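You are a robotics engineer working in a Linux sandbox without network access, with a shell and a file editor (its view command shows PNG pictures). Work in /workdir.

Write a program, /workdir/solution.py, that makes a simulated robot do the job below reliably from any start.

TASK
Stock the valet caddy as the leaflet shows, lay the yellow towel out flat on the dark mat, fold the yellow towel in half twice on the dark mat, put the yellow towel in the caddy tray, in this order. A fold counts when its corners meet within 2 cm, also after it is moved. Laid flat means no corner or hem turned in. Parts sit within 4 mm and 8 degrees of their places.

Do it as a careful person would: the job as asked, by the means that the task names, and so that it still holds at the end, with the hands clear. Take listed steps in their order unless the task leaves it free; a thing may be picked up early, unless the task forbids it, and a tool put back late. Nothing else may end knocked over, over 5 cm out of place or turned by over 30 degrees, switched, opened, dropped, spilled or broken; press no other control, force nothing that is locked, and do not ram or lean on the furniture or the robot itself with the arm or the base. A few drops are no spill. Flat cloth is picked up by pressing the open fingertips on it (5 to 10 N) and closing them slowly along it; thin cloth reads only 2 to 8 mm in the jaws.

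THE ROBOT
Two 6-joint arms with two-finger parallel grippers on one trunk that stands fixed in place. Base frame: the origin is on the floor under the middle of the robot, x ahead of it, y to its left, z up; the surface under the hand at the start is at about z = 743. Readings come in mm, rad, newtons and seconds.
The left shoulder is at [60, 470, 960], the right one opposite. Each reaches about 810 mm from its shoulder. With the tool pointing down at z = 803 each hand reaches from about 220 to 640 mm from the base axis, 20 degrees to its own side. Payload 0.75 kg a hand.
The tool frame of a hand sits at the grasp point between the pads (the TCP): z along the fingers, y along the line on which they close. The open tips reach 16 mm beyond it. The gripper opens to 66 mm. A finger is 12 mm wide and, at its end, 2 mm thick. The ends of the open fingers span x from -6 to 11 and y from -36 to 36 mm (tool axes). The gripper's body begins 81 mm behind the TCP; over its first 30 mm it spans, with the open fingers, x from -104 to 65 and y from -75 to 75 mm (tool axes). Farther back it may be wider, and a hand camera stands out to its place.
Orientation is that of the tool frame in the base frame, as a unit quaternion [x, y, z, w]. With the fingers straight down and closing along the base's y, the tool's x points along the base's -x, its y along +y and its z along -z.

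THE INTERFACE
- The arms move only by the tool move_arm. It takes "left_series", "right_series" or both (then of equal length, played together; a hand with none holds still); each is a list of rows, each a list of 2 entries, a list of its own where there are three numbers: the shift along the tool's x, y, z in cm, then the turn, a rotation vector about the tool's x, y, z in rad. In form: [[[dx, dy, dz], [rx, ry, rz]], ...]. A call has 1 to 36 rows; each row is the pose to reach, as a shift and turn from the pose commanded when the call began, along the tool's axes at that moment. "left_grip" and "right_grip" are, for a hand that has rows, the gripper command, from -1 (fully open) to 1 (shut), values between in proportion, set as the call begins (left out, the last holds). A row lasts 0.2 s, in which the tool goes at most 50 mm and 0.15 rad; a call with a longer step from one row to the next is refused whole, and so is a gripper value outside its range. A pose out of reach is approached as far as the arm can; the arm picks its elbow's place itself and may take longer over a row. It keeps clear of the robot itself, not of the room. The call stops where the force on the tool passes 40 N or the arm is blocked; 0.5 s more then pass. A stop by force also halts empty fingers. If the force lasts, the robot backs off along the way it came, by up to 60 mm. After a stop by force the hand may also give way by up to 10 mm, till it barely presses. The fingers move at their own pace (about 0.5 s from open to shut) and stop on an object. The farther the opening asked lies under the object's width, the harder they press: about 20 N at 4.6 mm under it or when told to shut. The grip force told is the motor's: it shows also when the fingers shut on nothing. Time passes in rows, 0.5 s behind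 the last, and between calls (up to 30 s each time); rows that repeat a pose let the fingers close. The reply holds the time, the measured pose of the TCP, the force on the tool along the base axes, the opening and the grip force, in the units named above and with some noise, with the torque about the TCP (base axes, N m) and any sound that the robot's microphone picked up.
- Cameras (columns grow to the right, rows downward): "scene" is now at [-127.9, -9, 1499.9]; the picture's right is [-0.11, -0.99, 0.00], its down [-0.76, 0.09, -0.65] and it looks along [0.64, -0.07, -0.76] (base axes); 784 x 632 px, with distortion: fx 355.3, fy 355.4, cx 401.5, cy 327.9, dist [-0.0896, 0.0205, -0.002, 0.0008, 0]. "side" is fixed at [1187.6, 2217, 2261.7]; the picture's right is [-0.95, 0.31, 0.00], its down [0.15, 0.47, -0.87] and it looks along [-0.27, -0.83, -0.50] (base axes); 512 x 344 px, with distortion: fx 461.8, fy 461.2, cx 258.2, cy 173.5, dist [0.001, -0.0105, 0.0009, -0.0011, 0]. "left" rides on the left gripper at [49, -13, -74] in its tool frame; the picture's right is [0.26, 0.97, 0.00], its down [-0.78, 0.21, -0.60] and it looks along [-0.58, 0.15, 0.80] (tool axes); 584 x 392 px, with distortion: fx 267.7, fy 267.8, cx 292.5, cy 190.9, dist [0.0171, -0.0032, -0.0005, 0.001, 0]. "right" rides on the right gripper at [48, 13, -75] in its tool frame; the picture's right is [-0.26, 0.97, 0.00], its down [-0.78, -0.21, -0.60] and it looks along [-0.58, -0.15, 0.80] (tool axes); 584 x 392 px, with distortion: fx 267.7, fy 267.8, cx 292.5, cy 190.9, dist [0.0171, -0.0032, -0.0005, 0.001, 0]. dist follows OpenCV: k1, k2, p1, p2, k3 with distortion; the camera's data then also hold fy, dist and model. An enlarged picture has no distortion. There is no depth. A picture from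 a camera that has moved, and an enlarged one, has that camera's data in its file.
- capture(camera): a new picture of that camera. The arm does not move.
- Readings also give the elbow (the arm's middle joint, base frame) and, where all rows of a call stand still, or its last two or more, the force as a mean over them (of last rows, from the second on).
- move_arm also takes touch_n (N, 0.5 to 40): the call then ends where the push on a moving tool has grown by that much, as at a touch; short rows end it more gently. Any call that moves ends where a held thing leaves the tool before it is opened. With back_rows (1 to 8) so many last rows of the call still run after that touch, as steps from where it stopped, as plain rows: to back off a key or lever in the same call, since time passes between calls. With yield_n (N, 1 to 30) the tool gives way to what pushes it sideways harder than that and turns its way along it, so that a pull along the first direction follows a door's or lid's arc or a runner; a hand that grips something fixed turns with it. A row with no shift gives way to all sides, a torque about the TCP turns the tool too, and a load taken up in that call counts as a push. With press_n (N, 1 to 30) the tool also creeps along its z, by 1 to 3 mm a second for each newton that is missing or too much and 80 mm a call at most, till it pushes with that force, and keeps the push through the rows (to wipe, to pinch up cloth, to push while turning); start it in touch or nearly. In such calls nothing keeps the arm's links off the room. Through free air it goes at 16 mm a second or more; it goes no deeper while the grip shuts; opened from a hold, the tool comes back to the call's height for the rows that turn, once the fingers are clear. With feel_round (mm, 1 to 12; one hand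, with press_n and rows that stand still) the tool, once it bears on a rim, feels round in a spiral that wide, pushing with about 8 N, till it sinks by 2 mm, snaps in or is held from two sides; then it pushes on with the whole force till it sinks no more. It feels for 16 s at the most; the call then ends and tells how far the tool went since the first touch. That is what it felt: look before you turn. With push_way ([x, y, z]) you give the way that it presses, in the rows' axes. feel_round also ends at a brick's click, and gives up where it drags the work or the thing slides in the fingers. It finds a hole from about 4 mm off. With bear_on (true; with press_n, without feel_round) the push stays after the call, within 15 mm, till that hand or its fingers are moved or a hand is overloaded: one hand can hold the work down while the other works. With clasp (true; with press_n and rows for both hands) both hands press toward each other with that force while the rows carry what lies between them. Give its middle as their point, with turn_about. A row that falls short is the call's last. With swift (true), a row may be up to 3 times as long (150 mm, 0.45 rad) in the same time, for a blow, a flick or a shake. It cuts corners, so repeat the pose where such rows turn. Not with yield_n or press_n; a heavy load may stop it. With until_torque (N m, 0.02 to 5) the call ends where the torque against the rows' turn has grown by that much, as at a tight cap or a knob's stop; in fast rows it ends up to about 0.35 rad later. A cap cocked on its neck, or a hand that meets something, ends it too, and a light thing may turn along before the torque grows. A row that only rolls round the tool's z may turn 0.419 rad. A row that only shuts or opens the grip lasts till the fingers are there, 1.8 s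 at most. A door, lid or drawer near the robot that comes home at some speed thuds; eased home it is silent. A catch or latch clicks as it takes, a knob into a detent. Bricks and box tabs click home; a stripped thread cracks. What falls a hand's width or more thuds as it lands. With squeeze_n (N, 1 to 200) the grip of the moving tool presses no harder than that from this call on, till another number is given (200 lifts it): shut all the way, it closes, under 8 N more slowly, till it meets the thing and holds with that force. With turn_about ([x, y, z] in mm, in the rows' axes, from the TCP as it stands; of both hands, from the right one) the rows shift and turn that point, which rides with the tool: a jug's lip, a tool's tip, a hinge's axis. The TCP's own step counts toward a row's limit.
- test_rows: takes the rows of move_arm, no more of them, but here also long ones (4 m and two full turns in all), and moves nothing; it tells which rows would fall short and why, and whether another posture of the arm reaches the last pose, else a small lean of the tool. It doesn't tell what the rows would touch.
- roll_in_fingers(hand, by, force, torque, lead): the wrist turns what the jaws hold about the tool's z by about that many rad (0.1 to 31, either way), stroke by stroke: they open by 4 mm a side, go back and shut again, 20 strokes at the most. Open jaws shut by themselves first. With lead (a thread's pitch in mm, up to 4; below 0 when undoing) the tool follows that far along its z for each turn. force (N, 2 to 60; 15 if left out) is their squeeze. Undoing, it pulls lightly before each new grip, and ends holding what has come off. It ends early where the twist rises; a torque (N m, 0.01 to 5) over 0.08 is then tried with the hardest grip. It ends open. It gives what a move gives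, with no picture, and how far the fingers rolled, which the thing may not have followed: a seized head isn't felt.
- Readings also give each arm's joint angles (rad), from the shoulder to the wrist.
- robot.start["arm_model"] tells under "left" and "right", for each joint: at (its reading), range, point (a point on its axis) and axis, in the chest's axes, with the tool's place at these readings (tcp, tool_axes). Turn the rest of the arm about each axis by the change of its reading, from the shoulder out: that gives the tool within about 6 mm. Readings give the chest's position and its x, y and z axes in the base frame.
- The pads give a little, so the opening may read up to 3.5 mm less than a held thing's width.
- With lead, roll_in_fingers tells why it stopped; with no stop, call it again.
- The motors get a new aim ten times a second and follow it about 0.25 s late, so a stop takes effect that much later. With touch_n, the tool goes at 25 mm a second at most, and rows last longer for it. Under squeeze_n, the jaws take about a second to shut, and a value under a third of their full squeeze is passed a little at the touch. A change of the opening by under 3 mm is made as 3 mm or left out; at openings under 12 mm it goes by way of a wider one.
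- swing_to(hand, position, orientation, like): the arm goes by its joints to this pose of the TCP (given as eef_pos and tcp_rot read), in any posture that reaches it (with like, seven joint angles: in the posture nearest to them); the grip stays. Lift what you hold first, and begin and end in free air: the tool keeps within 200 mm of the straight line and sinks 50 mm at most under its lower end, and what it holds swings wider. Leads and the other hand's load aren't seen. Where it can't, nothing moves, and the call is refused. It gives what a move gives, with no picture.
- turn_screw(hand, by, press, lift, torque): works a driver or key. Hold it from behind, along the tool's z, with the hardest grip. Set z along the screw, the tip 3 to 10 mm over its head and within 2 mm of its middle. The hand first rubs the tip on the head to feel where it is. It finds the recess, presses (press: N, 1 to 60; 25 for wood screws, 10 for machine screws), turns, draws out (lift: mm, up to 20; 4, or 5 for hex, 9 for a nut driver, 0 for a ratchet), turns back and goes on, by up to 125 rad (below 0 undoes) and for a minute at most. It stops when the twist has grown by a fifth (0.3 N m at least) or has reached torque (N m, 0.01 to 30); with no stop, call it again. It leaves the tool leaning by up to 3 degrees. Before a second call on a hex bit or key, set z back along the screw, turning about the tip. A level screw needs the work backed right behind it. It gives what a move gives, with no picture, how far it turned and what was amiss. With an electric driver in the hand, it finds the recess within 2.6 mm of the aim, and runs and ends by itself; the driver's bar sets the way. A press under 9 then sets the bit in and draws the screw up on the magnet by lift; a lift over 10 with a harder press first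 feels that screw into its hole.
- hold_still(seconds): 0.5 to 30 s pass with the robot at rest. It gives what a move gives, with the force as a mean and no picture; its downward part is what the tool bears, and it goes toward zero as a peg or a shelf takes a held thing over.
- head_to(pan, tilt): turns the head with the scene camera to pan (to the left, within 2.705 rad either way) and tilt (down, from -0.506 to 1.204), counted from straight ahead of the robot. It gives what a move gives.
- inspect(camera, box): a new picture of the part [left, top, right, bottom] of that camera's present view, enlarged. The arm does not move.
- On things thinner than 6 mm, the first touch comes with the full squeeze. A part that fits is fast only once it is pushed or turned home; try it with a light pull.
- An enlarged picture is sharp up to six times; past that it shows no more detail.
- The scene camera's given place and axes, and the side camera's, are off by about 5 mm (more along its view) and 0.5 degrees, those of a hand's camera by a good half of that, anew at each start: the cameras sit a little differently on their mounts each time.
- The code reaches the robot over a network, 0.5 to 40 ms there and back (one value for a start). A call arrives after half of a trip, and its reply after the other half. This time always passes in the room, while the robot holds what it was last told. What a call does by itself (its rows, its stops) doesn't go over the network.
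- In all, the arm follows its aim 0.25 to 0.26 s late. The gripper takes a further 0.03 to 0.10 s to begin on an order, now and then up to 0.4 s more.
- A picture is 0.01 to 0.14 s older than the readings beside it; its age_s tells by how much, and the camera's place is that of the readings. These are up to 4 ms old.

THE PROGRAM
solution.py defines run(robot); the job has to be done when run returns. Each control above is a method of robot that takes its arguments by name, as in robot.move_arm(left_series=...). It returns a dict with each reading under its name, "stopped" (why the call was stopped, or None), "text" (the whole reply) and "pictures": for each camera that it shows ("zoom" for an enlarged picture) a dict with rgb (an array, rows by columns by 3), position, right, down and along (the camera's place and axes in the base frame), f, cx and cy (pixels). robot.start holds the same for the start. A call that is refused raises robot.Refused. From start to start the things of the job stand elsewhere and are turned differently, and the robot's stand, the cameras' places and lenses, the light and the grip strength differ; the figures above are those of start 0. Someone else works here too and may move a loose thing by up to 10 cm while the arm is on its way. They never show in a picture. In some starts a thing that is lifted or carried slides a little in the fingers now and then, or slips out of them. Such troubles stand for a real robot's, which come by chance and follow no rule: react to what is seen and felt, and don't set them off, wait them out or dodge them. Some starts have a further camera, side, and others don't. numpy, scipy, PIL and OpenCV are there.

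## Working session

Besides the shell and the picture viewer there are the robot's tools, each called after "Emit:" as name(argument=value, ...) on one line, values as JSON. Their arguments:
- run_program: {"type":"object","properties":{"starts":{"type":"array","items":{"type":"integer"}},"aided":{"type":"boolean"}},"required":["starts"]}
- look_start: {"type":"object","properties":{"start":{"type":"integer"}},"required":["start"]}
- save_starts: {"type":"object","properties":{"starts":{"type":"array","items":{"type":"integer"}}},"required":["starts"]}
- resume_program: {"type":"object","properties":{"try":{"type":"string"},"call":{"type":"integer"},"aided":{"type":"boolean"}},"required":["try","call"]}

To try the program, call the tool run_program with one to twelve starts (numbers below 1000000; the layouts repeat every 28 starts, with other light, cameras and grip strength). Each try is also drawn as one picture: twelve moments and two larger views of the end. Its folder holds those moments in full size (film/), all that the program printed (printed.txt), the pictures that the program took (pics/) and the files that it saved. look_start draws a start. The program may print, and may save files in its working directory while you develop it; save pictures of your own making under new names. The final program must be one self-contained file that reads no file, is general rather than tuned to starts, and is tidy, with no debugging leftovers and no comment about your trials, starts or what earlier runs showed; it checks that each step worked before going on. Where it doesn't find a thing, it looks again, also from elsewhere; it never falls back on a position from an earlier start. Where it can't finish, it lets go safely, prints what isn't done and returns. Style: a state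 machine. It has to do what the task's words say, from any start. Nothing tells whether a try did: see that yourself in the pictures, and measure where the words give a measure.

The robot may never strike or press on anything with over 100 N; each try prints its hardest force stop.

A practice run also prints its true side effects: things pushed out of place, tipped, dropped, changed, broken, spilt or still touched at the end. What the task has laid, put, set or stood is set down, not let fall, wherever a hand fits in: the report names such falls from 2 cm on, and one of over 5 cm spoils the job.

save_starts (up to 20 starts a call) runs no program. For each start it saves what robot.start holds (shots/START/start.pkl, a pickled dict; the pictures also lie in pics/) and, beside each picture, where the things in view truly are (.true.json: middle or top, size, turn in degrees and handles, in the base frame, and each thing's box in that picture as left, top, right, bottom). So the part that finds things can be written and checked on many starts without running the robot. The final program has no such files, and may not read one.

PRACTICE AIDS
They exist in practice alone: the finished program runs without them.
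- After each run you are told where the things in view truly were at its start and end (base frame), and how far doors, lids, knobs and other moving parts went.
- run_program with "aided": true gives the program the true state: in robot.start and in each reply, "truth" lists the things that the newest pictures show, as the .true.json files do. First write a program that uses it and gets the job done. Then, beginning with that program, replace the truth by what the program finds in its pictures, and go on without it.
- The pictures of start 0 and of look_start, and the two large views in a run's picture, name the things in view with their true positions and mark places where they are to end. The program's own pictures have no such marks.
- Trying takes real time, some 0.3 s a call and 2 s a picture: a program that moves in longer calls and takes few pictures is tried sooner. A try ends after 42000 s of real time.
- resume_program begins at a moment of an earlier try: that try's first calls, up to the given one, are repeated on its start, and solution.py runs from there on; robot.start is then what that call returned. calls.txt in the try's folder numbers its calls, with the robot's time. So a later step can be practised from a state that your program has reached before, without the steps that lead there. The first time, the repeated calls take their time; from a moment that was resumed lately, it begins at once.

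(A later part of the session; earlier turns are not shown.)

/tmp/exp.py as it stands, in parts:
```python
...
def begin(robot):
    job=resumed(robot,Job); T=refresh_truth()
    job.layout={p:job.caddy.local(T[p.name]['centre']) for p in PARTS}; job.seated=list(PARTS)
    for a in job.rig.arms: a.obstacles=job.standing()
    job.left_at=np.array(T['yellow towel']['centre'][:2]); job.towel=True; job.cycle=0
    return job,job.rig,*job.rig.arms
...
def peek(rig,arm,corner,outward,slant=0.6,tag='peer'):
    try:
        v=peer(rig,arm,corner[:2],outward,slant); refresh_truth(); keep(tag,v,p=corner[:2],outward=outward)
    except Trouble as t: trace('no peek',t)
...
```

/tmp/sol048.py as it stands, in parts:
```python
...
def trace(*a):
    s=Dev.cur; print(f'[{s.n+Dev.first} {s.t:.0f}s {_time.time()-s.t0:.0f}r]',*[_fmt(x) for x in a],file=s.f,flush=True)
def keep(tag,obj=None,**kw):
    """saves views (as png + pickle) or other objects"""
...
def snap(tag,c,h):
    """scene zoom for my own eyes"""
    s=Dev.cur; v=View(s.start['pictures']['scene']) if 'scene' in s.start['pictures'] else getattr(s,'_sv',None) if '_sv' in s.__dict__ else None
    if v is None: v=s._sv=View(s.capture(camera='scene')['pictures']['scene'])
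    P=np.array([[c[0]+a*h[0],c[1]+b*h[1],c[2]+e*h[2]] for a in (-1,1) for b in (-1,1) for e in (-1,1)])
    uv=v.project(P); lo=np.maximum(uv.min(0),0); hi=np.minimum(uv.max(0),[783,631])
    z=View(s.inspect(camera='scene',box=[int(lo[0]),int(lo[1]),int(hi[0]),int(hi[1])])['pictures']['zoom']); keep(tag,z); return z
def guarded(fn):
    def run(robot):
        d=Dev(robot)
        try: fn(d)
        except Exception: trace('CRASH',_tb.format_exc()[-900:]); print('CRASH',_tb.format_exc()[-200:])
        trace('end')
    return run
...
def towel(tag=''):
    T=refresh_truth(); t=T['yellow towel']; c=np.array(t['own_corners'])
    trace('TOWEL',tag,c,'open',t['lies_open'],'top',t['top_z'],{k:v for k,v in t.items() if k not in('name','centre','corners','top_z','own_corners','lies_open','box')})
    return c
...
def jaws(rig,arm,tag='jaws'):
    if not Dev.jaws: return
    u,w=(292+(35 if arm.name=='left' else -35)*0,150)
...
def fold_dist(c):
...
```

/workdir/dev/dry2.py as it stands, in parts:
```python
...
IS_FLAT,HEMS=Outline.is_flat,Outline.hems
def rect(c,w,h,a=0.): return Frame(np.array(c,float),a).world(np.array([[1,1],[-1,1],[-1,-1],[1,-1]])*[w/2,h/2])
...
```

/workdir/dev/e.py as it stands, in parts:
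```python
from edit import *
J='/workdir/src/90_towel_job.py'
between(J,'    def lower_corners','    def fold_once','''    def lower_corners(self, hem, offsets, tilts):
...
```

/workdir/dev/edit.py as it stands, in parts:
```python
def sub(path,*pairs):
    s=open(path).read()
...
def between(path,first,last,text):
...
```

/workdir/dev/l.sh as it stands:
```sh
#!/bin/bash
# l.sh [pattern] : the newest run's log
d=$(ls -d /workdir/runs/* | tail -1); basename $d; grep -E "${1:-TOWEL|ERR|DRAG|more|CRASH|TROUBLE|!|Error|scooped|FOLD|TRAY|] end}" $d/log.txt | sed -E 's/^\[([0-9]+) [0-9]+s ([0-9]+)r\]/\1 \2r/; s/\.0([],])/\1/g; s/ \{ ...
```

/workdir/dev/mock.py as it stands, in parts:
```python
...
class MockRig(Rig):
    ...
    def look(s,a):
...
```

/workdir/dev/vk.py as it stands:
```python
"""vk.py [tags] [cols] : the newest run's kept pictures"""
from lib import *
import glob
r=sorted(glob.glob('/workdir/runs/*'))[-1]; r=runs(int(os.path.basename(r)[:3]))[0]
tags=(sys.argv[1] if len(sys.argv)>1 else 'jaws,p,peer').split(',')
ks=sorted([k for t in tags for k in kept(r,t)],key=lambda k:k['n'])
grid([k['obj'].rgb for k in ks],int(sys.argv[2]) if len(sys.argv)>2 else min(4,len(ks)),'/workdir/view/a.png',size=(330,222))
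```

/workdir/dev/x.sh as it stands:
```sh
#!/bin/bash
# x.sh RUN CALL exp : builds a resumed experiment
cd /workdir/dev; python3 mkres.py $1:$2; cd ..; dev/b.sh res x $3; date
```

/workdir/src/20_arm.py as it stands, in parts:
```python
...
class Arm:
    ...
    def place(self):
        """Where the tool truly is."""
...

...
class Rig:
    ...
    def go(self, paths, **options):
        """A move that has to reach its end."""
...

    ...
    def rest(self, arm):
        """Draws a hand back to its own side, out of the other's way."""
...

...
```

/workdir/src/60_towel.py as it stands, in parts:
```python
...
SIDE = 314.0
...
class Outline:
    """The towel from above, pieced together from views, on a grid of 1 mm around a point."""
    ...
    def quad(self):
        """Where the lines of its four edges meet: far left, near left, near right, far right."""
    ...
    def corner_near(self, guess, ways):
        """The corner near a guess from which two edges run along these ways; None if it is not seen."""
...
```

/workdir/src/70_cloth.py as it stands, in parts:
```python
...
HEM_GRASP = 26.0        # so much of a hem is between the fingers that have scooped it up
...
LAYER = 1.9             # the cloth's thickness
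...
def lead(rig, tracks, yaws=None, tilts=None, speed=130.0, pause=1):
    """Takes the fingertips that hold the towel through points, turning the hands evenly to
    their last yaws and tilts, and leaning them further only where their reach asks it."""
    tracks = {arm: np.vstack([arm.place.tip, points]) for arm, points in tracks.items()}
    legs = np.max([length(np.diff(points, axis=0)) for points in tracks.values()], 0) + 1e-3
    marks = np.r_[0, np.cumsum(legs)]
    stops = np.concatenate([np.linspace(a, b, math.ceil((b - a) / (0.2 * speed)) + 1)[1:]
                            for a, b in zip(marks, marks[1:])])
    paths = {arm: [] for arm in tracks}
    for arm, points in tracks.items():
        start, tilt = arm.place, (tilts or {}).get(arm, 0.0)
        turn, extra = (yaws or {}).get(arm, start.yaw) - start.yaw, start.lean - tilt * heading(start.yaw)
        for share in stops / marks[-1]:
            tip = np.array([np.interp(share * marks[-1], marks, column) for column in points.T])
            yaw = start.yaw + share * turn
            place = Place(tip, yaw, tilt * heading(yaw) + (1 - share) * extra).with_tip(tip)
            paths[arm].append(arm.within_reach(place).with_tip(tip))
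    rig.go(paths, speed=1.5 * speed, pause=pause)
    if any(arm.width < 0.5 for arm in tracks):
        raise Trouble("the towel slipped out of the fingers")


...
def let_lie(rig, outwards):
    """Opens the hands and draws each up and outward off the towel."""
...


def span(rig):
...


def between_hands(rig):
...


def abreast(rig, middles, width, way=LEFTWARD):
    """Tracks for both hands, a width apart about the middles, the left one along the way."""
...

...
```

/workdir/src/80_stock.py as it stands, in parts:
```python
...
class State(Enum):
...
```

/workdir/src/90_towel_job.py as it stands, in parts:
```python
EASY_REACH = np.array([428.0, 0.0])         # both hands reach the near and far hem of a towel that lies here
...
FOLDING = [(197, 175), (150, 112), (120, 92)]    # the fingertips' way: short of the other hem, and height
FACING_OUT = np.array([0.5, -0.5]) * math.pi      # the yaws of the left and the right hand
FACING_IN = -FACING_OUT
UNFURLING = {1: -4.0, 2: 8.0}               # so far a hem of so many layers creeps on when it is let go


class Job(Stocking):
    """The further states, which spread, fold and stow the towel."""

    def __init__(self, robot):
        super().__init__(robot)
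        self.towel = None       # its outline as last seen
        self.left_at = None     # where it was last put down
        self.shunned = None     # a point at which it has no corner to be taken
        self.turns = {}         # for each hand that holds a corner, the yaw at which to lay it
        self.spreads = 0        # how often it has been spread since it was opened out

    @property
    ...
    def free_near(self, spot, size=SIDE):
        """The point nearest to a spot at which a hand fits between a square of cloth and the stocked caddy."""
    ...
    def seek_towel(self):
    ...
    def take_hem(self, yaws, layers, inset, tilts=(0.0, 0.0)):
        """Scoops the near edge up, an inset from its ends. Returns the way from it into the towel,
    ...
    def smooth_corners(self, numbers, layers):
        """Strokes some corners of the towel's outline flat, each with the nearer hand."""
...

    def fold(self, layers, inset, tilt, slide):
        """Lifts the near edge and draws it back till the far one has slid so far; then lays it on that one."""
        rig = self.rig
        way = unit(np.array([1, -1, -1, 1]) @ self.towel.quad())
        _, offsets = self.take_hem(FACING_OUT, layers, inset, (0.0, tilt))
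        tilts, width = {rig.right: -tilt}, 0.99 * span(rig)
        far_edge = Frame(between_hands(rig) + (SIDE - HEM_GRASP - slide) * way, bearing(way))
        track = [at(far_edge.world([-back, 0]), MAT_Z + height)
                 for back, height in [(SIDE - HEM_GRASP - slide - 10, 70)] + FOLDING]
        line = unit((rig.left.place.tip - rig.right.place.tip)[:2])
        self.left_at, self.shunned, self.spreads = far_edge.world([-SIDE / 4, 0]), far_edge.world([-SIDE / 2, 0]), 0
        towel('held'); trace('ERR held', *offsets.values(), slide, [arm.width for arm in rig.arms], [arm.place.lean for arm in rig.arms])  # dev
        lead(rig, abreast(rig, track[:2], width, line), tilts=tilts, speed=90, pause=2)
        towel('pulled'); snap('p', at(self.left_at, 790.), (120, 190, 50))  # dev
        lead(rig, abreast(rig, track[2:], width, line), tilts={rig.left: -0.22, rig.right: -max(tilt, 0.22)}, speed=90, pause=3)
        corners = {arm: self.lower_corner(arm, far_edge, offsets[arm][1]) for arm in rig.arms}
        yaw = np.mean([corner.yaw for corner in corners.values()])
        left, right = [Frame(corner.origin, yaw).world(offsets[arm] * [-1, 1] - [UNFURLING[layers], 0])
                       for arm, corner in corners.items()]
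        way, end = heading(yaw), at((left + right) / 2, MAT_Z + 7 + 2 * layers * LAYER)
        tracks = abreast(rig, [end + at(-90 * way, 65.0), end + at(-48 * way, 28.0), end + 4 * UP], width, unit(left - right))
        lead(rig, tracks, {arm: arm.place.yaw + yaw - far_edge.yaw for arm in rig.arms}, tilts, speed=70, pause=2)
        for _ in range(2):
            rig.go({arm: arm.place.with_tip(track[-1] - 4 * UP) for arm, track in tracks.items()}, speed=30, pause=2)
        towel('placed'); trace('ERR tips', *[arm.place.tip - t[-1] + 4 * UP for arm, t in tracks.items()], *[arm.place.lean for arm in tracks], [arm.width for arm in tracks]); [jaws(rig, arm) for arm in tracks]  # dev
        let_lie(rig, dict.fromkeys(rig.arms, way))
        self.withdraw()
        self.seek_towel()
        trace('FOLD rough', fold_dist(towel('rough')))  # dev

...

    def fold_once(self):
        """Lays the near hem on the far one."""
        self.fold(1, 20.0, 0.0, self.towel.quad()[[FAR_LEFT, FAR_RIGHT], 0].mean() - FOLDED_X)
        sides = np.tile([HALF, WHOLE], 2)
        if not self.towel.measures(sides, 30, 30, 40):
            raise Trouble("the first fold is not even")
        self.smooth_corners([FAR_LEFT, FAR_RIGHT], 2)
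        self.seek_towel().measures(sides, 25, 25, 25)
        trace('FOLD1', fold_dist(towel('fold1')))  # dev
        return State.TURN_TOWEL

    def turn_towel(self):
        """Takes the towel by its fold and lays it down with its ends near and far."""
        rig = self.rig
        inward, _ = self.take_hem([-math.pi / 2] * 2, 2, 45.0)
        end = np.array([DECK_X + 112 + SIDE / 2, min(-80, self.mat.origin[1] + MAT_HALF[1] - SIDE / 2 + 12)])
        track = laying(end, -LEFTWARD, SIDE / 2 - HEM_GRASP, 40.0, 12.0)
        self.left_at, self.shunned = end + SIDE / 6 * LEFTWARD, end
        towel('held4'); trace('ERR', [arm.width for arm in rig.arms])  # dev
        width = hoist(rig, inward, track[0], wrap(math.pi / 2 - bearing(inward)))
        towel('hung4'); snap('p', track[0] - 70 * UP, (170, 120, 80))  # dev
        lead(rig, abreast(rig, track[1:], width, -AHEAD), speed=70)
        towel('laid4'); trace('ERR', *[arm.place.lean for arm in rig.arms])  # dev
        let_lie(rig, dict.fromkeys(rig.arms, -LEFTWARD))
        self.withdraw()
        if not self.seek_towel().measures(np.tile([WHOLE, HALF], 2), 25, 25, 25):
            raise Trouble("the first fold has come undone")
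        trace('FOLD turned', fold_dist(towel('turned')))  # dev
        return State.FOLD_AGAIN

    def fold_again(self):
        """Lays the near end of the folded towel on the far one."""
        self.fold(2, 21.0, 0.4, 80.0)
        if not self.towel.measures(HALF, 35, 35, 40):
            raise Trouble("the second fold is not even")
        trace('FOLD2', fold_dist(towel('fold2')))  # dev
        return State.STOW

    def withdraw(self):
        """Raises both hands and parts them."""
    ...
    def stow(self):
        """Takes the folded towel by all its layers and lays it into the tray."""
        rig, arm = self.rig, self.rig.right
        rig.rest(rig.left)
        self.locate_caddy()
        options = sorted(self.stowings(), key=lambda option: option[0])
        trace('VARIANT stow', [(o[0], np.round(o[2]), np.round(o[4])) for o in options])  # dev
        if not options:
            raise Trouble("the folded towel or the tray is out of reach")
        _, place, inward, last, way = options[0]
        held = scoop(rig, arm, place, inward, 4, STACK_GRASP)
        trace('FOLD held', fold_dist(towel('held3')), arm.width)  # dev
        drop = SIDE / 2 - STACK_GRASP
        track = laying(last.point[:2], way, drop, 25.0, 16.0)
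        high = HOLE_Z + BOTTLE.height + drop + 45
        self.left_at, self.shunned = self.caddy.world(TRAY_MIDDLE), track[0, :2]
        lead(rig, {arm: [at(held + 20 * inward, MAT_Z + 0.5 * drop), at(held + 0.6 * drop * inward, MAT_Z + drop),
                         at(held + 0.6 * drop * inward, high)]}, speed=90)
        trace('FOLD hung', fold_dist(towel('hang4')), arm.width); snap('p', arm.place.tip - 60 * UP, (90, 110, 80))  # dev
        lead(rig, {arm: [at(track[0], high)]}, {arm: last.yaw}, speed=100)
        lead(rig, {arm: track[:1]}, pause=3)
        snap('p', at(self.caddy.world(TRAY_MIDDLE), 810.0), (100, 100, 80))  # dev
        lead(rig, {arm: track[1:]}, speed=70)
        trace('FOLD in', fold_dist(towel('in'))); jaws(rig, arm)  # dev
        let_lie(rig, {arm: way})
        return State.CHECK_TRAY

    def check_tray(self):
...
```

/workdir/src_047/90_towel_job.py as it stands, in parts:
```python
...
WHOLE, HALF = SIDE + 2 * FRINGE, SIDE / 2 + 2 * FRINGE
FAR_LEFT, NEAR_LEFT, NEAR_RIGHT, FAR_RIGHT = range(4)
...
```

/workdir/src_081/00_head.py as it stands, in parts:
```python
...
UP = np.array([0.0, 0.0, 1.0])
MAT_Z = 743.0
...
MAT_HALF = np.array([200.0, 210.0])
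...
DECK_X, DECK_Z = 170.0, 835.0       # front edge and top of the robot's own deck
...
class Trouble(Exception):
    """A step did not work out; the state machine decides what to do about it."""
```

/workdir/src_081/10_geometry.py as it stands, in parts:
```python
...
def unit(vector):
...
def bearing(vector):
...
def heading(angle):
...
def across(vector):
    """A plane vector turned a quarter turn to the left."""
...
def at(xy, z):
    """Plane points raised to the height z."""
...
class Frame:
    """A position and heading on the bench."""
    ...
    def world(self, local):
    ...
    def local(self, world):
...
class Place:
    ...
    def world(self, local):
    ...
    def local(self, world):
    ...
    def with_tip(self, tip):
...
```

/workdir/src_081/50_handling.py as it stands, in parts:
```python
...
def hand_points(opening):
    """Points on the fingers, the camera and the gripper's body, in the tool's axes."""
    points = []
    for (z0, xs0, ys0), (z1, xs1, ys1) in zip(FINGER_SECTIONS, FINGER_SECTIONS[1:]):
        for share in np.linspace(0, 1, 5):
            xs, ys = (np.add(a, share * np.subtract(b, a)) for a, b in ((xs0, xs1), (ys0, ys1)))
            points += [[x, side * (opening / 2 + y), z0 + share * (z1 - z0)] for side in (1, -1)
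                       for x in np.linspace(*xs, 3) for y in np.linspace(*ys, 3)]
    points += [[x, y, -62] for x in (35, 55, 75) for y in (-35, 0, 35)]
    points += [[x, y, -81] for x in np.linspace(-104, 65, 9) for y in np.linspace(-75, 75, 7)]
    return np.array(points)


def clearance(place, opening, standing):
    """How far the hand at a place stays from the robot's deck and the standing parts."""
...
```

```bash
cd /workdir; python3 - <<'EOF'
import sys; sys.path.insert(0,'/workdir/dev')
from edit import *
J='/workdir/src/90_towel_job.py'; H='/workdir/src/50_handling.py'; C='/workdir/src/70_cloth.py'
sub(H,("    return np.array(points)\n","    return np.array(points + [[-104, y, z] for y in (-25, 0, 25) for z in (-105, -130, -150)])\n"))
sub(J,("""        end = np.array([DECK_X + 112 + SIDE / 2, min(-80, self.mat.origin[1] + MAT_HALF[1] - SIDE / 2 + 12)])
""","""        end = self.free_near([DECK_X + 112 + SIDE / 2, min(-80, self.mat.origin[1] + MAT_HALF[1] - SIDE / 2 + 12)], HALF)
"""),("self.fold(2, 21.0, 0.4, 80.0)","self.fold(2, 21.0, 0.35, 85.0)"))
sub(C,("""    rig.go(paths, speed=1.5 * speed, pause=pause)
""","""        if min(clearance(place, arm.width, arm.obstacles) for place in paths[arm]) < -8:
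            raise Trouble(f"the {arm.name} hand has no room")
    rig.go(paths, speed=1.5 * speed, pause=pause)
"""))
EOF
cat > exp/x7.py <<'EOF'
def main(robot):
    job,rig,L,R=begin(robot)
    job.seek_towel(); towel('begin'); job.turn_towel()
    job.fold_again(); rig.rest(R)
    q=job.towel.quad(); c=q[FAR_LEFT]; out=unit(c-q.mean(0)); peek(rig,L,c,out,0.3)
    job.smooth_corners([FAR_LEFT],4); trace('FOLD',fold_dist(towel('smoothed'))); rig.rest(R); peek(rig,L,c,out,0.3); job.seek_towel(); v=job.towel.views[-1]; keep('p',v)
    job.stow(); job.check_tray()
run=guarded(main)
EOF
dev/x.sh 057_start25 735 x7
```

```text
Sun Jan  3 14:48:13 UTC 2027
```

Emit:
resume_program(try="057_start25", call=735, aided=true)

```text
start 25: the program ran to its end; ended at 1233 s after 35 calls; force stops 0; side effects: valet towel is still touched; picture: runs/087_start25/film.png
truly, at the start (base frame, mm): valet caddy middle [513.0, -365.0, 760.0], turned -12.0 degrees; glass cleaner bottle middle [269.0, 479.0, 800.0], turned -76.0 degrees; wax bottle middle [342.0, 296.0, 800.0], turned -97.0 degrees; wheel cleaner bottle middle [330.0, 376.0, 800.0], turned -14.0 degrees; touch-up paint stick middle [415.0, 500.0, 782.0], turned -47.0 degrees; lacquer stick middle [256.0, 340.0, 782.0], turned -54.0 degrees; door seal stick middle [331.0, 453.0, 782.0], turned 34.0 degrees; lock oil stick middle [273.0, 421.0, 782.0], turned -161.0 degrees; yellow towel middle [552.0, 447.0, 755.0], its own corners [[557.0, 467.0, 741.0], [617.0, 397.0, 741.0], [540.0, 395.0, 753.0], [470.0, 579.0, 741.0]], 29% lying open; dark mat top [435.0, 40.0, 743.0], turned -90.0 degrees; caddy tray top [501.0, -423.0, 744.0], turned -12.0 degrees
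truly, at the end (base frame, mm): valet caddy middle [513.0, -365.0, 760.0], turned -12.0 degrees; glass cleaner bottle middle [471.0, -227.0, 808.0], turned -130.0 degrees; wax bottle middle [539.0, -241.0, 808.0], turned 67.0 degrees; wheel cleaner bottle middle [606.0, -255.0, 808.0], turned -84.0 degrees; touch-up paint stick middle [452.0, -284.0, 790.0], turned -146.0 degrees; lacquer stick middle [502.0, -293.0, 790.0], turned 38.0 degrees; door seal stick middle [552.0, -303.0, 790.0], turned -10.0 degrees; lock oil stick middle [602.0, -313.0, 790.0], turned 176.0 degrees; yellow towel middle [387.0, 48.0, 838.0], its own corners [[395.0, 207.0, 763.0], [402.0, -103.0, 764.0], [403.0, -112.0, 768.0], [414.0, 205.0, 774.0]], 12% lying open; dark mat top [435.0, 40.0, 743.0], turned -90.0 degrees; caddy tray top [501.0, -423.0, 744.0], turned -12.0 degrees; valet leaflet middle [797.0, -66.0, 873.0], turned -84.0 degrees
CRASH ^^
  File "solution.py", line 355, in within_reach
    raise Trouble(f"the {self.name} hand does not reach {np.round(place.point)}")
<run_path>.Trouble: the right hand does not reach [548. 113. 925.]
```

```bash
cd /workdir; dev/l.sh 'TOWEL|ERR|REL|CRASH|FOLD|TRAY|VARI|Trouble|!|scooped'; cd dev; python3 vk.py p,peer,jaws,lower 4
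```

```text
087_start25
749 27r TOWEL begin [[462,202,746],[456,-106,751],[458,-106,753],[459,203,757]] open 0.49 top 759.00
760 71r   scooped [330.7,169.8] [0.17,-0.26] 2.40
768 114r   scooped [331.3,-65.4] [0.46,-1.26] 2.40
769 115r TOWEL held4 [[462,202,746],[457,-106,749],[458,-109,756],[458,204,757]] open 0.44 top 772.00
769 115r ERR [2.40,2.40]
770 132r CRASH ~~~~~~~~~~~^^
    raise Trouble(f"the {self.name} hand does not reach {np.round(place.point)}")
<run_path>.Trouble: the right hand does not reach [548. 113. 925.]
```

View /workdir/view/a.png

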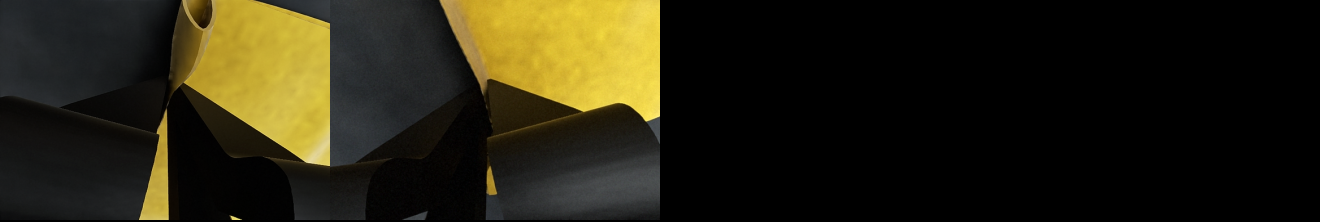

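```bash
cd /workdir; python3 - <<'EOF'
import sys; sys.path.insert(0,'/workdir/dev')
from edit import *
J='/workdir/src/90_towel_job.py'
sub(J,("min(-80, self.mat.origin[1] + MAT_HALF[1] - SIDE / 2 + 12)], HALF)","min(-85, self.mat.origin[1] + MAT_HALF[1] - SIDE / 2 + 12)], 2 * HEM_GRASP)"),
("self.take_hem([-math.pi / 2] * 2, 2, 45.0)","self.take_hem([-math.pi / 2] * 2, 2, 52.0)"),
("self.fold(2, 21.0, 0.35, 85.0)","self.fold(2, [math.pi / 2] * 2, 0.42, 85.0)"),
("self.fold(1, 20.0, 0.0,","self.fold(1, FACING_OUT, 0.0,"))
between(J,'    def fold(self','    def fold_once(','''    def fold(self, layers, yaws, tilt, slide):
        """Lifts the near edge and draws it back till the far one has slid so far; then lays it on
        that one. The right hand leans by the tilt to make room for the left."""
        rig, (left, right) = self.rig, self.rig.arms
        way = unit(np.array([1, -1, -1, 1]) @ self.towel.quad())
        _, offsets = self.take_hem(yaws, layers, 20.0, (0.0, tilt))
        width, line = 0.99 * span(rig), unit((left.place.tip - right.place.tip)[:2])
        far_edge = Frame(between_hands(rig) + (SIDE - HEM_GRASP - slide) * way, bearing(way))
        track = [at(far_edge.world([-back, 0]), MAT_Z + height)
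                 for back, height in [(SIDE - HEM_GRASP - slide - 10, 70)] + FOLDING]
        self.left_at, self.shunned, self.spreads = far_edge.world([-SIDE / 4, 0]), far_edge.world([-SIDE / 2, 0]), 0
        towel('held'); trace('ERR held', *offsets.values(), slide, [arm.width for arm in rig.arms], [arm.place.lean for arm in rig.arms])  # dev
        lead(rig, abreast(rig, track[:2], width, line), tilts={right: tilt}, speed=90, pause=2)
        towel('pulled'); snap('p', at(self.left_at, 790.), (120, 190, 50))  # dev
        lead(rig, abreast(rig, track[2:], width, line), tilts={left: -0.22, right: tilt or -0.22}, speed=90, pause=3)
        spots = {arm: Frame(self.lower_corner(arm, far_edge, offsets[arm][1]), far_edge.yaw).world(offsets[arm] * [-1, 1] + OVERLAP[layers])
                 for arm in ([left] if tilt else rig.arms)}
        spots.setdefault(right, spots[left] - width * across(way) + (offsets[left] - offsets[right])[0] * way)
        way = across(unit(spots[right] - spots[left]))
        end = at((spots[left] + spots[right]) / 2, MAT_Z + 7 + 2 * layers * LAYER)
        tracks = abreast(rig, [end + at(-75 * way, 55.0), end + at(-45 * way, 26.0), end + 4 * UP], width, across(way))
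        lead(rig, tracks, {arm: yaw + bearing(way) for arm, yaw in zip(rig.arms, yaws)}, {right: tilt}, speed=70, pause=2)
        for _ in range(2):
            rig.go({arm: arm.place.with_tip(track[-1] - 4 * UP) for arm, track in tracks.items()}, speed=30, pause=2)
        towel('placed'); trace('ERR tips', *[arm.place.tip for arm in tracks], *[arm.place.lean for arm in tracks], [arm.width for arm in tracks]); [jaws(rig, arm) for arm in tracks]  # dev
        let_lie(rig, dict.fromkeys(rig.arms, way))
        self.withdraw()
        self.seek_towel()
        trace('FOLD rough', fold_dist(towel('rough')))  # dev

    def lower_corner(self, arm, edge, inset):
        """The corner of the lying edge that a hand sees ahead of it."""
        way, guess = heading(edge.yaw), edge.world([0, edge.local(arm.place.tip)[1] - inset])
        view = self.rig.look(arm)
        corner = Outline([view], guess, 200).corner_near(guess, [-way, np.sign(inset) * across(way)])
        keep('lower', view, guess=guess, side=arm.side); trace('ERR lower', arm.name, guess, corner)  # dev
        if corner is None:
            raise Trouble("the towel's far edge is not to be seen")
        return corner

''')
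between(J,'UNFURLING =','\n\n\nclass Job','OVERLAP = {1: (4.0, 0.0), 2: (-8.0, 0.0)}       # so far an edge of so many layers is laid beyond the other, and to its left')
EOF
cat > exp/x7.py <<'EOF'
def main(robot):
    job,rig,L,R=begin(robot)
    job.seek_towel(); towel('begin')
    job.fold_again(); rig.rest(R)
    q=job.towel.quad(); c=q[FAR_LEFT]; out=unit(c-q.mean(0)); peek(rig,L,c,out,0.3)
    job.smooth_corners([FAR_LEFT],4); trace('FOLD',fold_dist(towel('smoothed'))); rig.rest(R); peek(rig,L,c,out,0.3); job.seek_towel(); v=job.towel.views[-1]; keep('p',v)
    job.stow(); job.check_tray()
run=guarded(main)
EOF
dev/x.sh 084_start25 799 x7; cat dev/dry2.py; cat dev/mock.py
```

```text
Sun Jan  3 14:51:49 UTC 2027
"""dry2.py [-v] [-f] layouts.. : kinematic dry run of the towel states (-f: from the flat towel on)"""
from mock import *
import lib,traceback
g=vars(lib); nop=lambda *a,**k:None
g.update(towel=lambda *a:np.zeros((4,3)),scene=nop,jaws=nop,snap=nop,closeup=nop,fold_dist=lambda *a:np.zeros(6),refresh_truth=nop,trace=lambda *a:print(*a) if '-v' in sys.argv else None,has_cloth=lambda *a:True)
IS_FLAT,HEMS=Outline.is_flat,Outline.hems
def rect(c,w,h,a=0.): return Frame(np.array(c,float),a).world(np.array([[1,1],[-1,1],[-1,-1],[1,-1]])*[w/2,h/2])
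def dry(n):
    var=int(os.environ.get('VAR',4*(n%3))); g['VARIANT']=lambda j:var; off=np.array(eval(os.environ.get('OFF','0,0')),float)
    job=make(n); rig=job.rig; L,R=rig.arms; job.locate_caddy=lambda *a:rig.rest(R)
    mp=job.lower_corners
    def meet(hem,*a):
        rig.polys=[rect(hem+[80,0]+off,160,span(rig)+52)]
        return mp(hem,*a)
    job.lower_corners=meet
    want=eval(os.environ.get('HEM','None')); done=[want is None]
    Outline.is_flat=lambda o:done[0] and IS_FLAT(o)
    Outline.hems=lambda o:[(f+(0 if done[0] else 6.5*(i@want<0.7)),c,i) for f,c,i in HEMS(o)]
    st=State.FIND_TOWEL; c=job.mat.world([110,370]); rig.polys=[c+np.array([[-160,0],[-60,-100],[80,-70],[80,70],[-60,100]])]; seq=[]
    spot=job.on_mat_near(EASY_REACH)
    if '-f' in sys.argv: rig.polys=[rect(spot+off,320,320)]; job.left_at=spot; job.towel=1; job.spreads=2; job.smoothed=True
    try:
        while st is not State.DONE and len(seq)<24:
            rig.state=st.name; rig.taut=268
            if st is State.DOUBLE: h=L.place.tip[:2]; rig.polys=[h+np.array([[0,0],[-90,-290],[0,-380],[90,-290]])]; rig.taut=330
            if st is State.TAKE_SECOND: h=L.place.tip[:2]; rig.polys=[h+np.array([[0,0],[-215,-215],[0,-430]])]
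            if st is State.OPEN_OUT: rig.polys=[rect(job.free_near(OPENING_SPOT)+off,320,320)]
            if st is State.SPREAD: h=job.best_hem(); seq.append(str(np.round(h[1]))); done[0]=True; rig.polys=[rect((job.free_near(OPENING_SPOT) if h[2][0]>0 and job.mat_is_far else spot)+off,320,320)]; job.best_hem=(lambda h=h,f=job.best_hem:(setattr(job,"best_hem",f),h)[1])
            if st is State.CHECK_TRAY: rig.polys=[rect(job.caddy.world(TRAY_MIDDLE),160,160,job.caddy.yaw)]
            seq.append(st.name); st=getattr(job,st.name.lower())()
        print(n,LAYOUTS[n][0],var,'ok',[s for s in seq if '[' in s],round(rig.maxlean,2))
    except Exception as e:
        tb=traceback.extract_tb(sys.exc_info()[2]); print(n,LAYOUTS[n][0],var,seq[-1],repr(e)[:150],[(f.name,f.lineno) for f in tb[1:5]])
    for k,v in rig.worst.items():
        if v[0]<{'floor':12,'hands':6,'deck':5,'parts':15}[k[0]]: print('    ',k,v)
    sys.stdout.flush(); return job
if __name__=='__main__':
    for n in [int(a) for a in sys.argv[1:] if a.isdigit()]: dry(n)
"""kinematic dry run: reach, clearances and exceptions only"""
from lib import *
import lib
S0=start(0)
class MockRig(Rig):
    def __init__(s):
        super().__init__(FakeRobot(S0)); s.polys=[]; s.maxlean=0; s.taut=1e9; s.standing=[]; s.worst={}; s.state=''
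        for a in s.arms: a.width=66.
        s.pic={a:S0['pictures'][a.name] for a in s.arms}; s.eyes={a:a.eye(View(s.pic[a])) for a in s.arms}
    def note(s,kind,v,info):
        k=(kind,s.state)
        if v<s.worst.get(k,(1e9,))[0]: s.worst[k]=(round(float(v)),info)
    def move(s,paths,speed=200.,opening=None,pause=0,**o):
        paths={a:p if isinstance(p,list) else [p] for a,p in paths.items()}
        ways=s._steps(paths,speed); now={a:a.place for a in s.arms}
        for ps in zip(*ways.values()):
            P={**now,**dict(zip(ways,ps))}; s.note('hands',hands_apart(*P.values()),[(np.round(p.tip).tolist(),round(float(p.yaw),2),np.round(p.lean,2).tolist()) for p in P.values()])
        for a,steps in ways.items():
            if opening is not None: a.width=max(opening,2.5)
            pl=[a.solve(q,slack=0.1) for q in steps]
            if any(j is None for j in pl): raise Trouble(f'way out of {a.name} reach {[(np.round(q.tip),q.yaw,q.lean) for q,j in zip(steps,pl) if j is None][0]}')
            for q in steps:
                info=(a.name,np.round(q.tip).tolist(),round(float(q.yaw),2),np.round(q.lean,2).tolist())
                if q.point[2]<900:
                    P=q.world(np.vstack([hand_points(a.width),BODY_POINTS]))
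                    s.note('floor',q.world(np.vstack([BODY_POINTS,*[o[4:] for o in a.finger_outlines()]]))[:,2].min()-MAT_Z,info)
                    s.note('deck',np.maximum(P[:,0]-DECK_X,P[:,2]-DECK_Z).min(),info)
                    if q.point[1]<-50: s.note('parts',min(np.maximum(length(P[:,:2]-f[:2])-r,P[:,2]-f[2]-h).min() for sh,f in s.standing for r,h in ((sh.radius,sh.height-sh.cap),(sh.top_radius,sh.height))),info)
            a.joints=pl[-1]; a.told_point,a.told_axes,_=a.forward(a.joints)
            s.maxlean=max(s.maxlean,*[length(q.lean) for q in steps])
        pull=max(0,span(s)-s.taut)*0.6; w=unit(s.right.place.tip-s.left.place.tip); s.left.force=pull*w; s.right.force=-pull*w
    def stay(s,arms,rows=1,opening=None,**o):
        for a in arms:
            if opening is not None: a.width=max(opening,2.5)
    def press(s,shifts,force,rows,opening=None,**o):
        s.move({a:a.place.shifted(at(v,0.)) for a,v in shifts.items()},opening=opening)
        for a in shifts: a.force=np.array([0,0,9.])
    def wait(s,t): pass
    def enlarge(s,a,v,*p): return v
    def allows(s,a,p): return True
    def look(s,a):
        v=View(s.pic[a]); v.origin,v.axes=a.camera(a.joints,s.eyes[a],a.offsets,a.mount); v.rgb=np.full_like(v.rgb,70)
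        for P in s.polys:
            P=np.array(P,float); Q=np.vstack([np.linspace(p,q,20) for p,q in zip(P,np.roll(P,-1,0))])
            cv2.fillPoly(v.rgb,[(v.project(at(Q,CLOTH_Z)).clip(-3000,3000)*8).astype(np.int32)],(220,190,40),cv2.LINE_AA,3)
        return v.behind([a.place.world(o) for o in a.finger_outlines()])
LAYOUTS=pickle.load(open('/workdir/dev/layouts.pkl','rb'))
def make(n):
    mat,c,yaw=LAYOUTS[n]
    job=Job(FakeRobot(S0)); job.rig=MockRig(); job.mat=Frame(np.array(mat,float),0.); job.caddy=Frame(np.array(c),yaw)
    job.layout=dict(zip(PARTS,np.vstack(list(HOLES.values())))); job.seated=list(PARTS); job.rig.standing=job.standing(); job.visits=Counter()
    return job
```

Emit:
resume_program(try="084_start25", call=799, aided=true)

```text
start 25: the program ran to its end; ended at 1452 s after 116 calls; force stops 0; side effects: none; picture: runs/088_start25/film.png
truly, at the start (base frame, mm): valet caddy middle [513.0, -365.0, 760.0], turned -12.0 degrees; glass cleaner bottle middle [269.0, 479.0, 800.0], turned -76.0 degrees; wax bottle middle [342.0, 296.0, 800.0], turned -97.0 degrees; wheel cleaner bottle middle [330.0, 376.0, 800.0], turned -14.0 degrees; touch-up paint stick middle [415.0, 500.0, 782.0], turned -47.0 degrees; lacquer stick middle [256.0, 340.0, 782.0], turned -54.0 degrees; door seal stick middle [331.0, 453.0, 782.0], turned 34.0 degrees; lock oil stick middle [273.0, 421.0, 782.0], turned -161.0 degrees; yellow towel middle [552.0, 447.0, 755.0], its own corners [[557.0, 467.0, 741.0], [617.0, 397.0, 741.0], [540.0, 395.0, 753.0], [470.0, 579.0, 741.0]], 29% lying open; dark mat top [435.0, 40.0, 743.0], turned -90.0 degrees; caddy tray top [501.0, -423.0, 744.0], turned -12.0 degrees
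truly, at the end (base frame, mm): valet caddy middle [513.0, -365.0, 760.0], turned -12.0 degrees; glass cleaner bottle middle [471.0, -227.0, 808.0], turned -130.0 degrees; wax bottle middle [539.0, -241.0, 808.0], turned 67.0 degrees; wheel cleaner bottle middle [606.0, -255.0, 808.0], turned -84.0 degrees; touch-up paint stick middle [452.0, -284.0, 790.0], turned -146.0 degrees; lacquer stick middle [502.0, -293.0, 790.0], turned 38.0 degrees; door seal stick middle [552.0, -303.0, 790.0], turned -10.0 degrees; lock oil stick middle [602.0, -313.0, 790.0], turned 176.0 degrees; yellow towel middle [492.0, -418.0, 752.0], its own corners [[566.0, -344.0, 751.0], [572.0, -368.0, 749.0], [591.0, -372.0, 752.0], [570.0, -360.0, 746.0]], 26% lying open; dark mat top [435.0, 40.0, 743.0], turned -90.0 degrees; caddy tray top [501.0, -423.0, 744.0], turned -12.0 degrees
```

```bash
cd /workdir; dev/l.sh 'TOWEL|ERR|REL|CRASH|FOLD|TRAY|VARI|Trouble|!|scooped'; cd dev; python3 vk.py p,peer,jaws,lower 4
```

```text
088_start25
807 7r TOWEL begin [[272,64,744],[584,55,755],[590,46,754],[271,47,757]] open 0.52 top 758.00
818 58r   scooped [296.4,49.4] [2.91,-2.75] 2.60
827 108r   scooped [298.6,-69.7] [1.06,-1.28] 1.50
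828 109r TOWEL held [[297,57,761],[584,55,755],[590,47,753],[299,47,758]] open 0.48 top 773.00
828 109r ERR held [28.7,-20.5] [30.4,23.4] 85.00 [2.60,1.50] [[0.13,-0.01],[0.06,0.44]]
830 121r TOWEL pulled [[303,59,926],[527,65,754],[531,57,752],[305,49,923]] open 0.37 top 929.00
834 134r ERR lower left [503.7,62.1] [533.5,69.6]
838 159r TOWEL placed [[495,57,765],[527,66,753],[534,57,751],[496,46,763]] open 0.27 top 767.00
838 159r ERR tips [497.5,47.8,757.5] [494.6,-68,758.1] [0.14,-0.14] [0.01,0.42] [2.60,1.50]
849 183r TOWEL rough [[507,69,757],[527,65,755],[534,57,751],[517,52,752]] open 0.27 top 766.00
849 183r FOLD rough [20,30,20,11,17,18]
850 184r TOWEL fold2 [[507,69,757],[527,65,755],[534,57,751],[517,52,752]] open 0.27 top 766.00
850 184r FOLD2 [20,30,20,11,17,18]
869 264r TOWEL smoothed [[512,78,751],[527,66,753],[535,59,749],[521,57,751]] open 0.27 top 764.00
869 264r FOLD [19,30,23,11,11,14]
884 298r VARIANT stow [[0.22,[0,1],[-0,-1]],[0.34,[0,1],[1,-0]],[0.37,[0,1],[-1,0]]]
894 336r   scooped [449.1,-45.3] [-0.12,-0.31] 7.70
895 337r TOWEL held3 [[512,78,750],[527,66,753],[536,60,749],[521,57,751]] open 0.25 top 787.00
895 337r FOLD held [19,30,23,12,11,15] 7.70
897 360r TOWEL hang4 [[531,20,916],[506,2,901],[531,5,918],[522,4,925]] open 0.10 top 1072.00
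897 360r FOLD hung [34,15,20,30,29,11] 6.10
903 416r TOWEL in [[566,-345,753],[572,-368,750],[591,-373,753],[570,-361,747]] open 0.24 top 787.00
903 416r FOLD in [24,38,18,20,8,25]
911 433r TOWEL tray [[566,-344,751],[572,-368,749],[591,-372,752],[570,-360,746]] open 0.26 top 778.00
911 433r TRAY [-7.4,4.8] [25,38,17,20,9,25]
```

View /workdir/view/a.png

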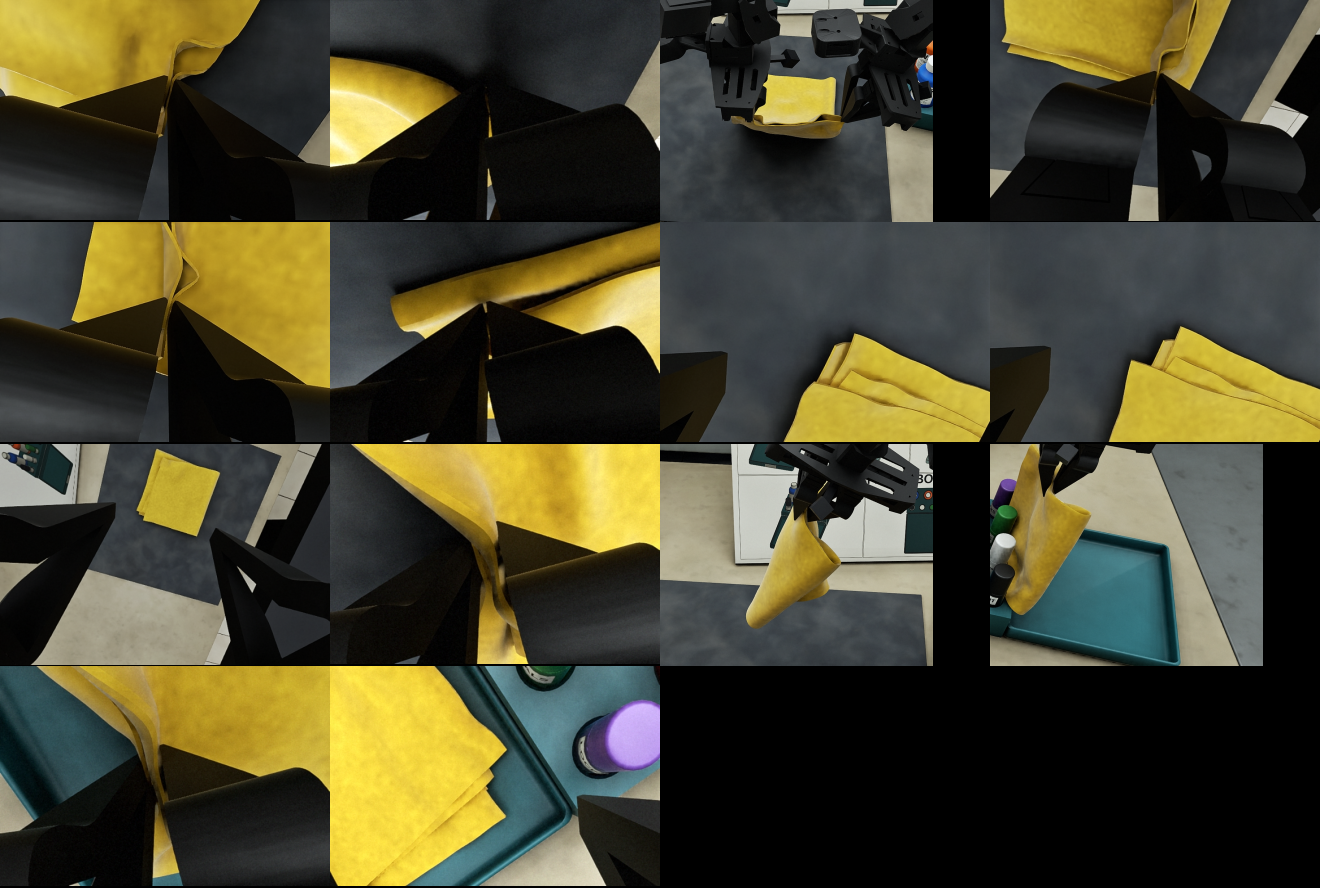

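```bash
cd /workdir; python3 - <<'EOF'
import sys; sys.path.insert(0,'/workdir/dev')
from edit import *
J='/workdir/src/90_towel_job.py'
between(J,'OVERLAP =','\n\n\nclass Job','''# A corner is laid so far beyond the one under it, and to its left, as the layers creep in the later steps.
OVERLAP = {(1, "left"): (14.0, 0.0), (1, "right"): (9.0, 0.0), (2, "left"): (4.0, -7.0)}''')
sub(J,("OVERLAP[layers])","OVERLAP[layers, arm.name])"),("drop, 25.0, 16.0)","drop, 4.0, 16.0)"))
D='/workdir/dev/dry2.py'
between(D,'IS_FLAT,HEMS','def rect','')
between(D,'    mp=job.lower_corners','    st=State.FIND_TOWEL','''    lc,sk=job.lower_corner,job.seek_towel
    def meet(arm,edge,inset):
        rig.polys=[rect(edge.world([-75,0])+off/3+[25*(rig.state=='FOLD_AGAIN'),0],160,span(rig)+42,edge.yaw)]
        return lc(arm,edge,inset)
    def seek():
        if rig.state=='TURN_TOWEL': rig.polys=[rect(job.left_at+off/3,320,163)]
        return sk()
    job.lower_corner,job.seek_towel=meet,seek
''')
between(D,'            if st is State.OPEN_OUT','            if st is State.CHECK_TRAY','''            if st is State.OPEN_OUT: rig.polys=[rect(job.free_near(EASY_REACH)+off,290,320)]
            if st is State.SPREAD: rig.polys=[rect(spot+off,320,320)]
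''')
EOF
cd dev; time (seq 0 27 | xargs -n2 -P4 python3 dry2.py 2>&1 | cut -c1-260); nproc
```

```text
0 [485.0, -110.0] 0 ok [] 1.25
2 [485.0, -110.0] 8 ok [] 1.25
4 [435.0, -110.0] 4 ok [] 1.15
6 [435.0, 40.0] 0 ok [] 1.05
1 [435.0, -60.0] 4 ok [] 1.15
5 [485.0, -160.0] 8 ok [] 1.25
3 [385.0, -10.0] 0 ok [] 1.15
7 [485.0, -110.0] 4 ok [] 1.25
8 [435.0, -60.0] 8 ok [] 1.15
10 [435.0, -60.0] 4 ok [] 1.15
12 [435.0, -60.0] 0 ok [] 1.15
14 [435.0, -60.0] 8 ok [] 1.15
11 [435.0, 40.0] 8 ok [] 1.05
9 [435.0, 40.0] 0 ok [] 1.05
     ('parts', 'FOLD_ONCE') (14, ('right', [449.0, -111.0, 763.0], -1.59, [0.0, 0.0]))
     ('parts', 'FOLD_AGAIN') (13, ('right', [533.0, -121.0, 825.0], 1.57, [-0.0, 0.42]))
13 [435.0, -60.0] 4 ok [] 1.15
15 [435.0, -60.0] 0 ok [] 1.15
16 [435.0, 40.0] 4 ok [] 1.05
     ('parts', 'FOLD_ONCE') (8, ('right', [433.0, -127.0, 763.0], -1.59, [-0.0, 0.02]))
18 [435.0, -110.0] 0 ok [] 1.15
20 [485.0, -110.0] 8 ok [] 1.25
22 [385.0, 40.0] 4 ok [] 1.05
17 [435.0, -60.0] 8 ok [] 1.15
19 [435.0, -10.0] 4 ok [] 1.15
21 [435.0, -60.0] 0 ok [] 1.15
23 [435.0, 40.0] 8 ok [] 1.05
     ('parts', 'FOLD_ONCE') (9, ('right', [423.0, -107.0, 769.0], -1.59, [0.0, 0.04]))
     ('parts', 'FOLD_AGAIN') (9, ('right', [533.0, -121.0, 825.0], 1.57, [-0.0, 0.42]))
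24 [485.0, -110.0] 0 ok [] 1.25
26 [435.0, 40.0] 8 ok [] 1.05
25 [435.0, 40.0] 4 ok [] 1.05
     ('parts', 'FOLD_ONCE') (9, ('right', [434.0, -92.0, 763.0], -1.59, [0.0, 0.02]))
     ('parts', 'TURN_TOWEL') (14, ('right', [549.0, -103.0, 800.0], -0.0, [0.24, 0.19]))
     ('parts', 'FOLD_AGAIN') (6, ('right', [484.0, -97.0, 778.0], 1.61, [-0.02, 0.42]))
     ('parts', 'STOW') (9, ('right', [463.0, -98.0, 750.0], 0.0, [-0.0, 0.2]))
27 [435.0, -110.0] 0 ok [] 1.15
2
real	3m38.668s
user	6m37.175s
sys	0m26.415s
```

```bash
cd /workdir; sed -n 1,60p src/40_kit.py; cat dev/tl.py; cat dev/build.py
```

```text
# ---------------------------------------------------------------- seeing the kit

@dataclass(frozen=True)
class Shape:
    """A turned part: its size, and the height above its foot at which it is gripped."""
    height: float
    radius: float
    top_radius: float
    shoulder: float
    cap: float
    grip: float


BOTTLE = Shape(height=120.0, radius=21.0, top_radius=12.3, shoulder=88.0, cap=16.0, grip=66.0)
STICK = Shape(height=85.0, radius=12.0, top_radius=12.0, shoulder=85.0, cap=0.0, grip=65.0)


@dataclass(frozen=True)
class Part:
    name: str
    shape: Shape
    colour: str


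PARTS = [Part("glass cleaner bottle", BOTTLE, "blue"), Part("wax bottle", BOTTLE, "orange"),
         Part("wheel cleaner bottle", BOTTLE, "red"), Part("touch-up paint stick", STICK, "black"),
         Part("lacquer stick", STICK, "white"), Part("door seal stick", STICK, "green"),
         Part("lock oil stick", STICK, "purple")]
# Hue and its tolerance in degrees, and the least saturation.
HUES = {"red": (0, 11, 0.5), "orange": (22, 10, 0.55), "yellow": (47, 14, 0.36), "green": (127, 28, 0.25),
        "teal": (188, 14, 0.25), "blue": (220, 14, 0.5), "purple": (270, 22, 0.22)}

# The caddy in its own frame: a block with holes, and the tray toward -y.
BLOCK_Z, HOLE_Z, TRAY_Z = 780.0, 748.0, 744.0
BLOCK = np.array([[-102.0, 42.0], [102.0, 42.0], [102.0, 161.0], [-102.0, 161.0]])
TRAY_MIDDLE, TRAY_HALF = np.array([0.0, -59.0]), 96.0
HOLES = {BOTTLE: np.array([[x, 126.5] for x in (-68.0, 0.0, 68.0)]),
         STICK: np.array([[x, 67.5] for x in (-76.5, -25.5, 25.5, 76.5)])}
HOLE_PLAY = 2.0


def ramp(value, low, high):
    return np.clip((value - low) / (high - low), 0, 1)


def likeness(rgb, colour):
    """How much each pixel looks like a colour, from 0 to 1."""
    hue, saturation, value = cv2.split(cv2.cvtColor(blurred(rgb, 0.8) / 255, cv2.COLOR_RGB2HSV))
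    light = np.percentile(value, 85)
    if colour == "white":
        return ramp(saturation, 0.13, 0.07) * ramp(value, 0.85 * light, 1.12 * light)
    if colour == "black":
        around = cv2.morphologyEx(value, cv2.MORPH_CLOSE, np.ones((45, 45)))
        return ramp(value / (around + 0.02), 0.8, 0.55) * ramp(saturation * value, 0.1, 0.06)
    middle, tolerance, least = HUES[colour]
    return (ramp(np.abs((hue - middle + 180) % 360 - 180), 1.2 * tolerance, 0.8 * tolerance)
            * ramp(saturation, 0.85 * least, 1.15 * least) * ramp(value, 0.08, 0.16))


def plan_grid(low, high, step):
"""tl.py RUN start... : short towel log"""
import sys,re,glob
run=sys.argv[1]; starts=sys.argv[2:] or sorted((d.split('start')[1] for d in glob.glob(f'/workdir/runs/{run}_start*')),key=int)
for s in starts:
    L=open(f'/workdir/runs/{run}_start{s}/log.txt').read().split('\n')
    i=next((k for k,l in enumerate(L) if '== FIND_TOWEL' in l),None)
    if i is None: continue
    print('=====',s,[l for l in L if '] cal ' in l][0].split('cal ')[1].split(' ')[0] if any('] cal ' in l for l in L) else ''); out=[]
    for l in L[i:]:
        m=re.match(r'\[(\d+) (\d+)s \d+r\] (.*)',l)
        if not m: continue
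        t=m[3].strip(); t=re.sub(r'(\d)\.0+(?=[,\] ]|$)',r'\1',t)
        if t.startswith('=='): out.append(f'\n{m[1]}:{t[3:]}' if 'FIND_TOWEL' in t or 'FOLD' in t or 'STOW' in t else f'{m[1]}:{t[3:]}')
        elif t.startswith('TOWEL scan'): out.append('open'+t.split('open')[1].split(' {')[0]+' z'+str([int(float(x)) for x in re.findall(r',([\d.]+)\]',t.split(' open')[0])]).replace(' ',''))
        elif t.startswith('measures'): out.append('M'+t.split(' ',2)[2])
        elif re.match('VARIANT|FOLD|TRAY|TROUBLE|CRASH',t) or 'force' in t and '!' in t: out.append(t[:150])
    print(' '.join(out).lstrip('\n'))
"""build.py [exp.py|final]  -> /workdir/solution.py"""
import sys,glob,re
mode=sys.argv[1]
src=''.join(open(f).read() for f in sorted(glob.glob('/workdir/src/*.py')))
if mode=='final':
    src='\n'.join(l for l in src.split('\n') if not l.rstrip().endswith('# dev')).rstrip()+'\n'
else:
    src+='\n'+open('/workdir/dev/hooks.py').read()+'\n'+open(mode).read()
compile(src,'solution.py','exec')
open('/workdir/solution.py','w').write(src)
```

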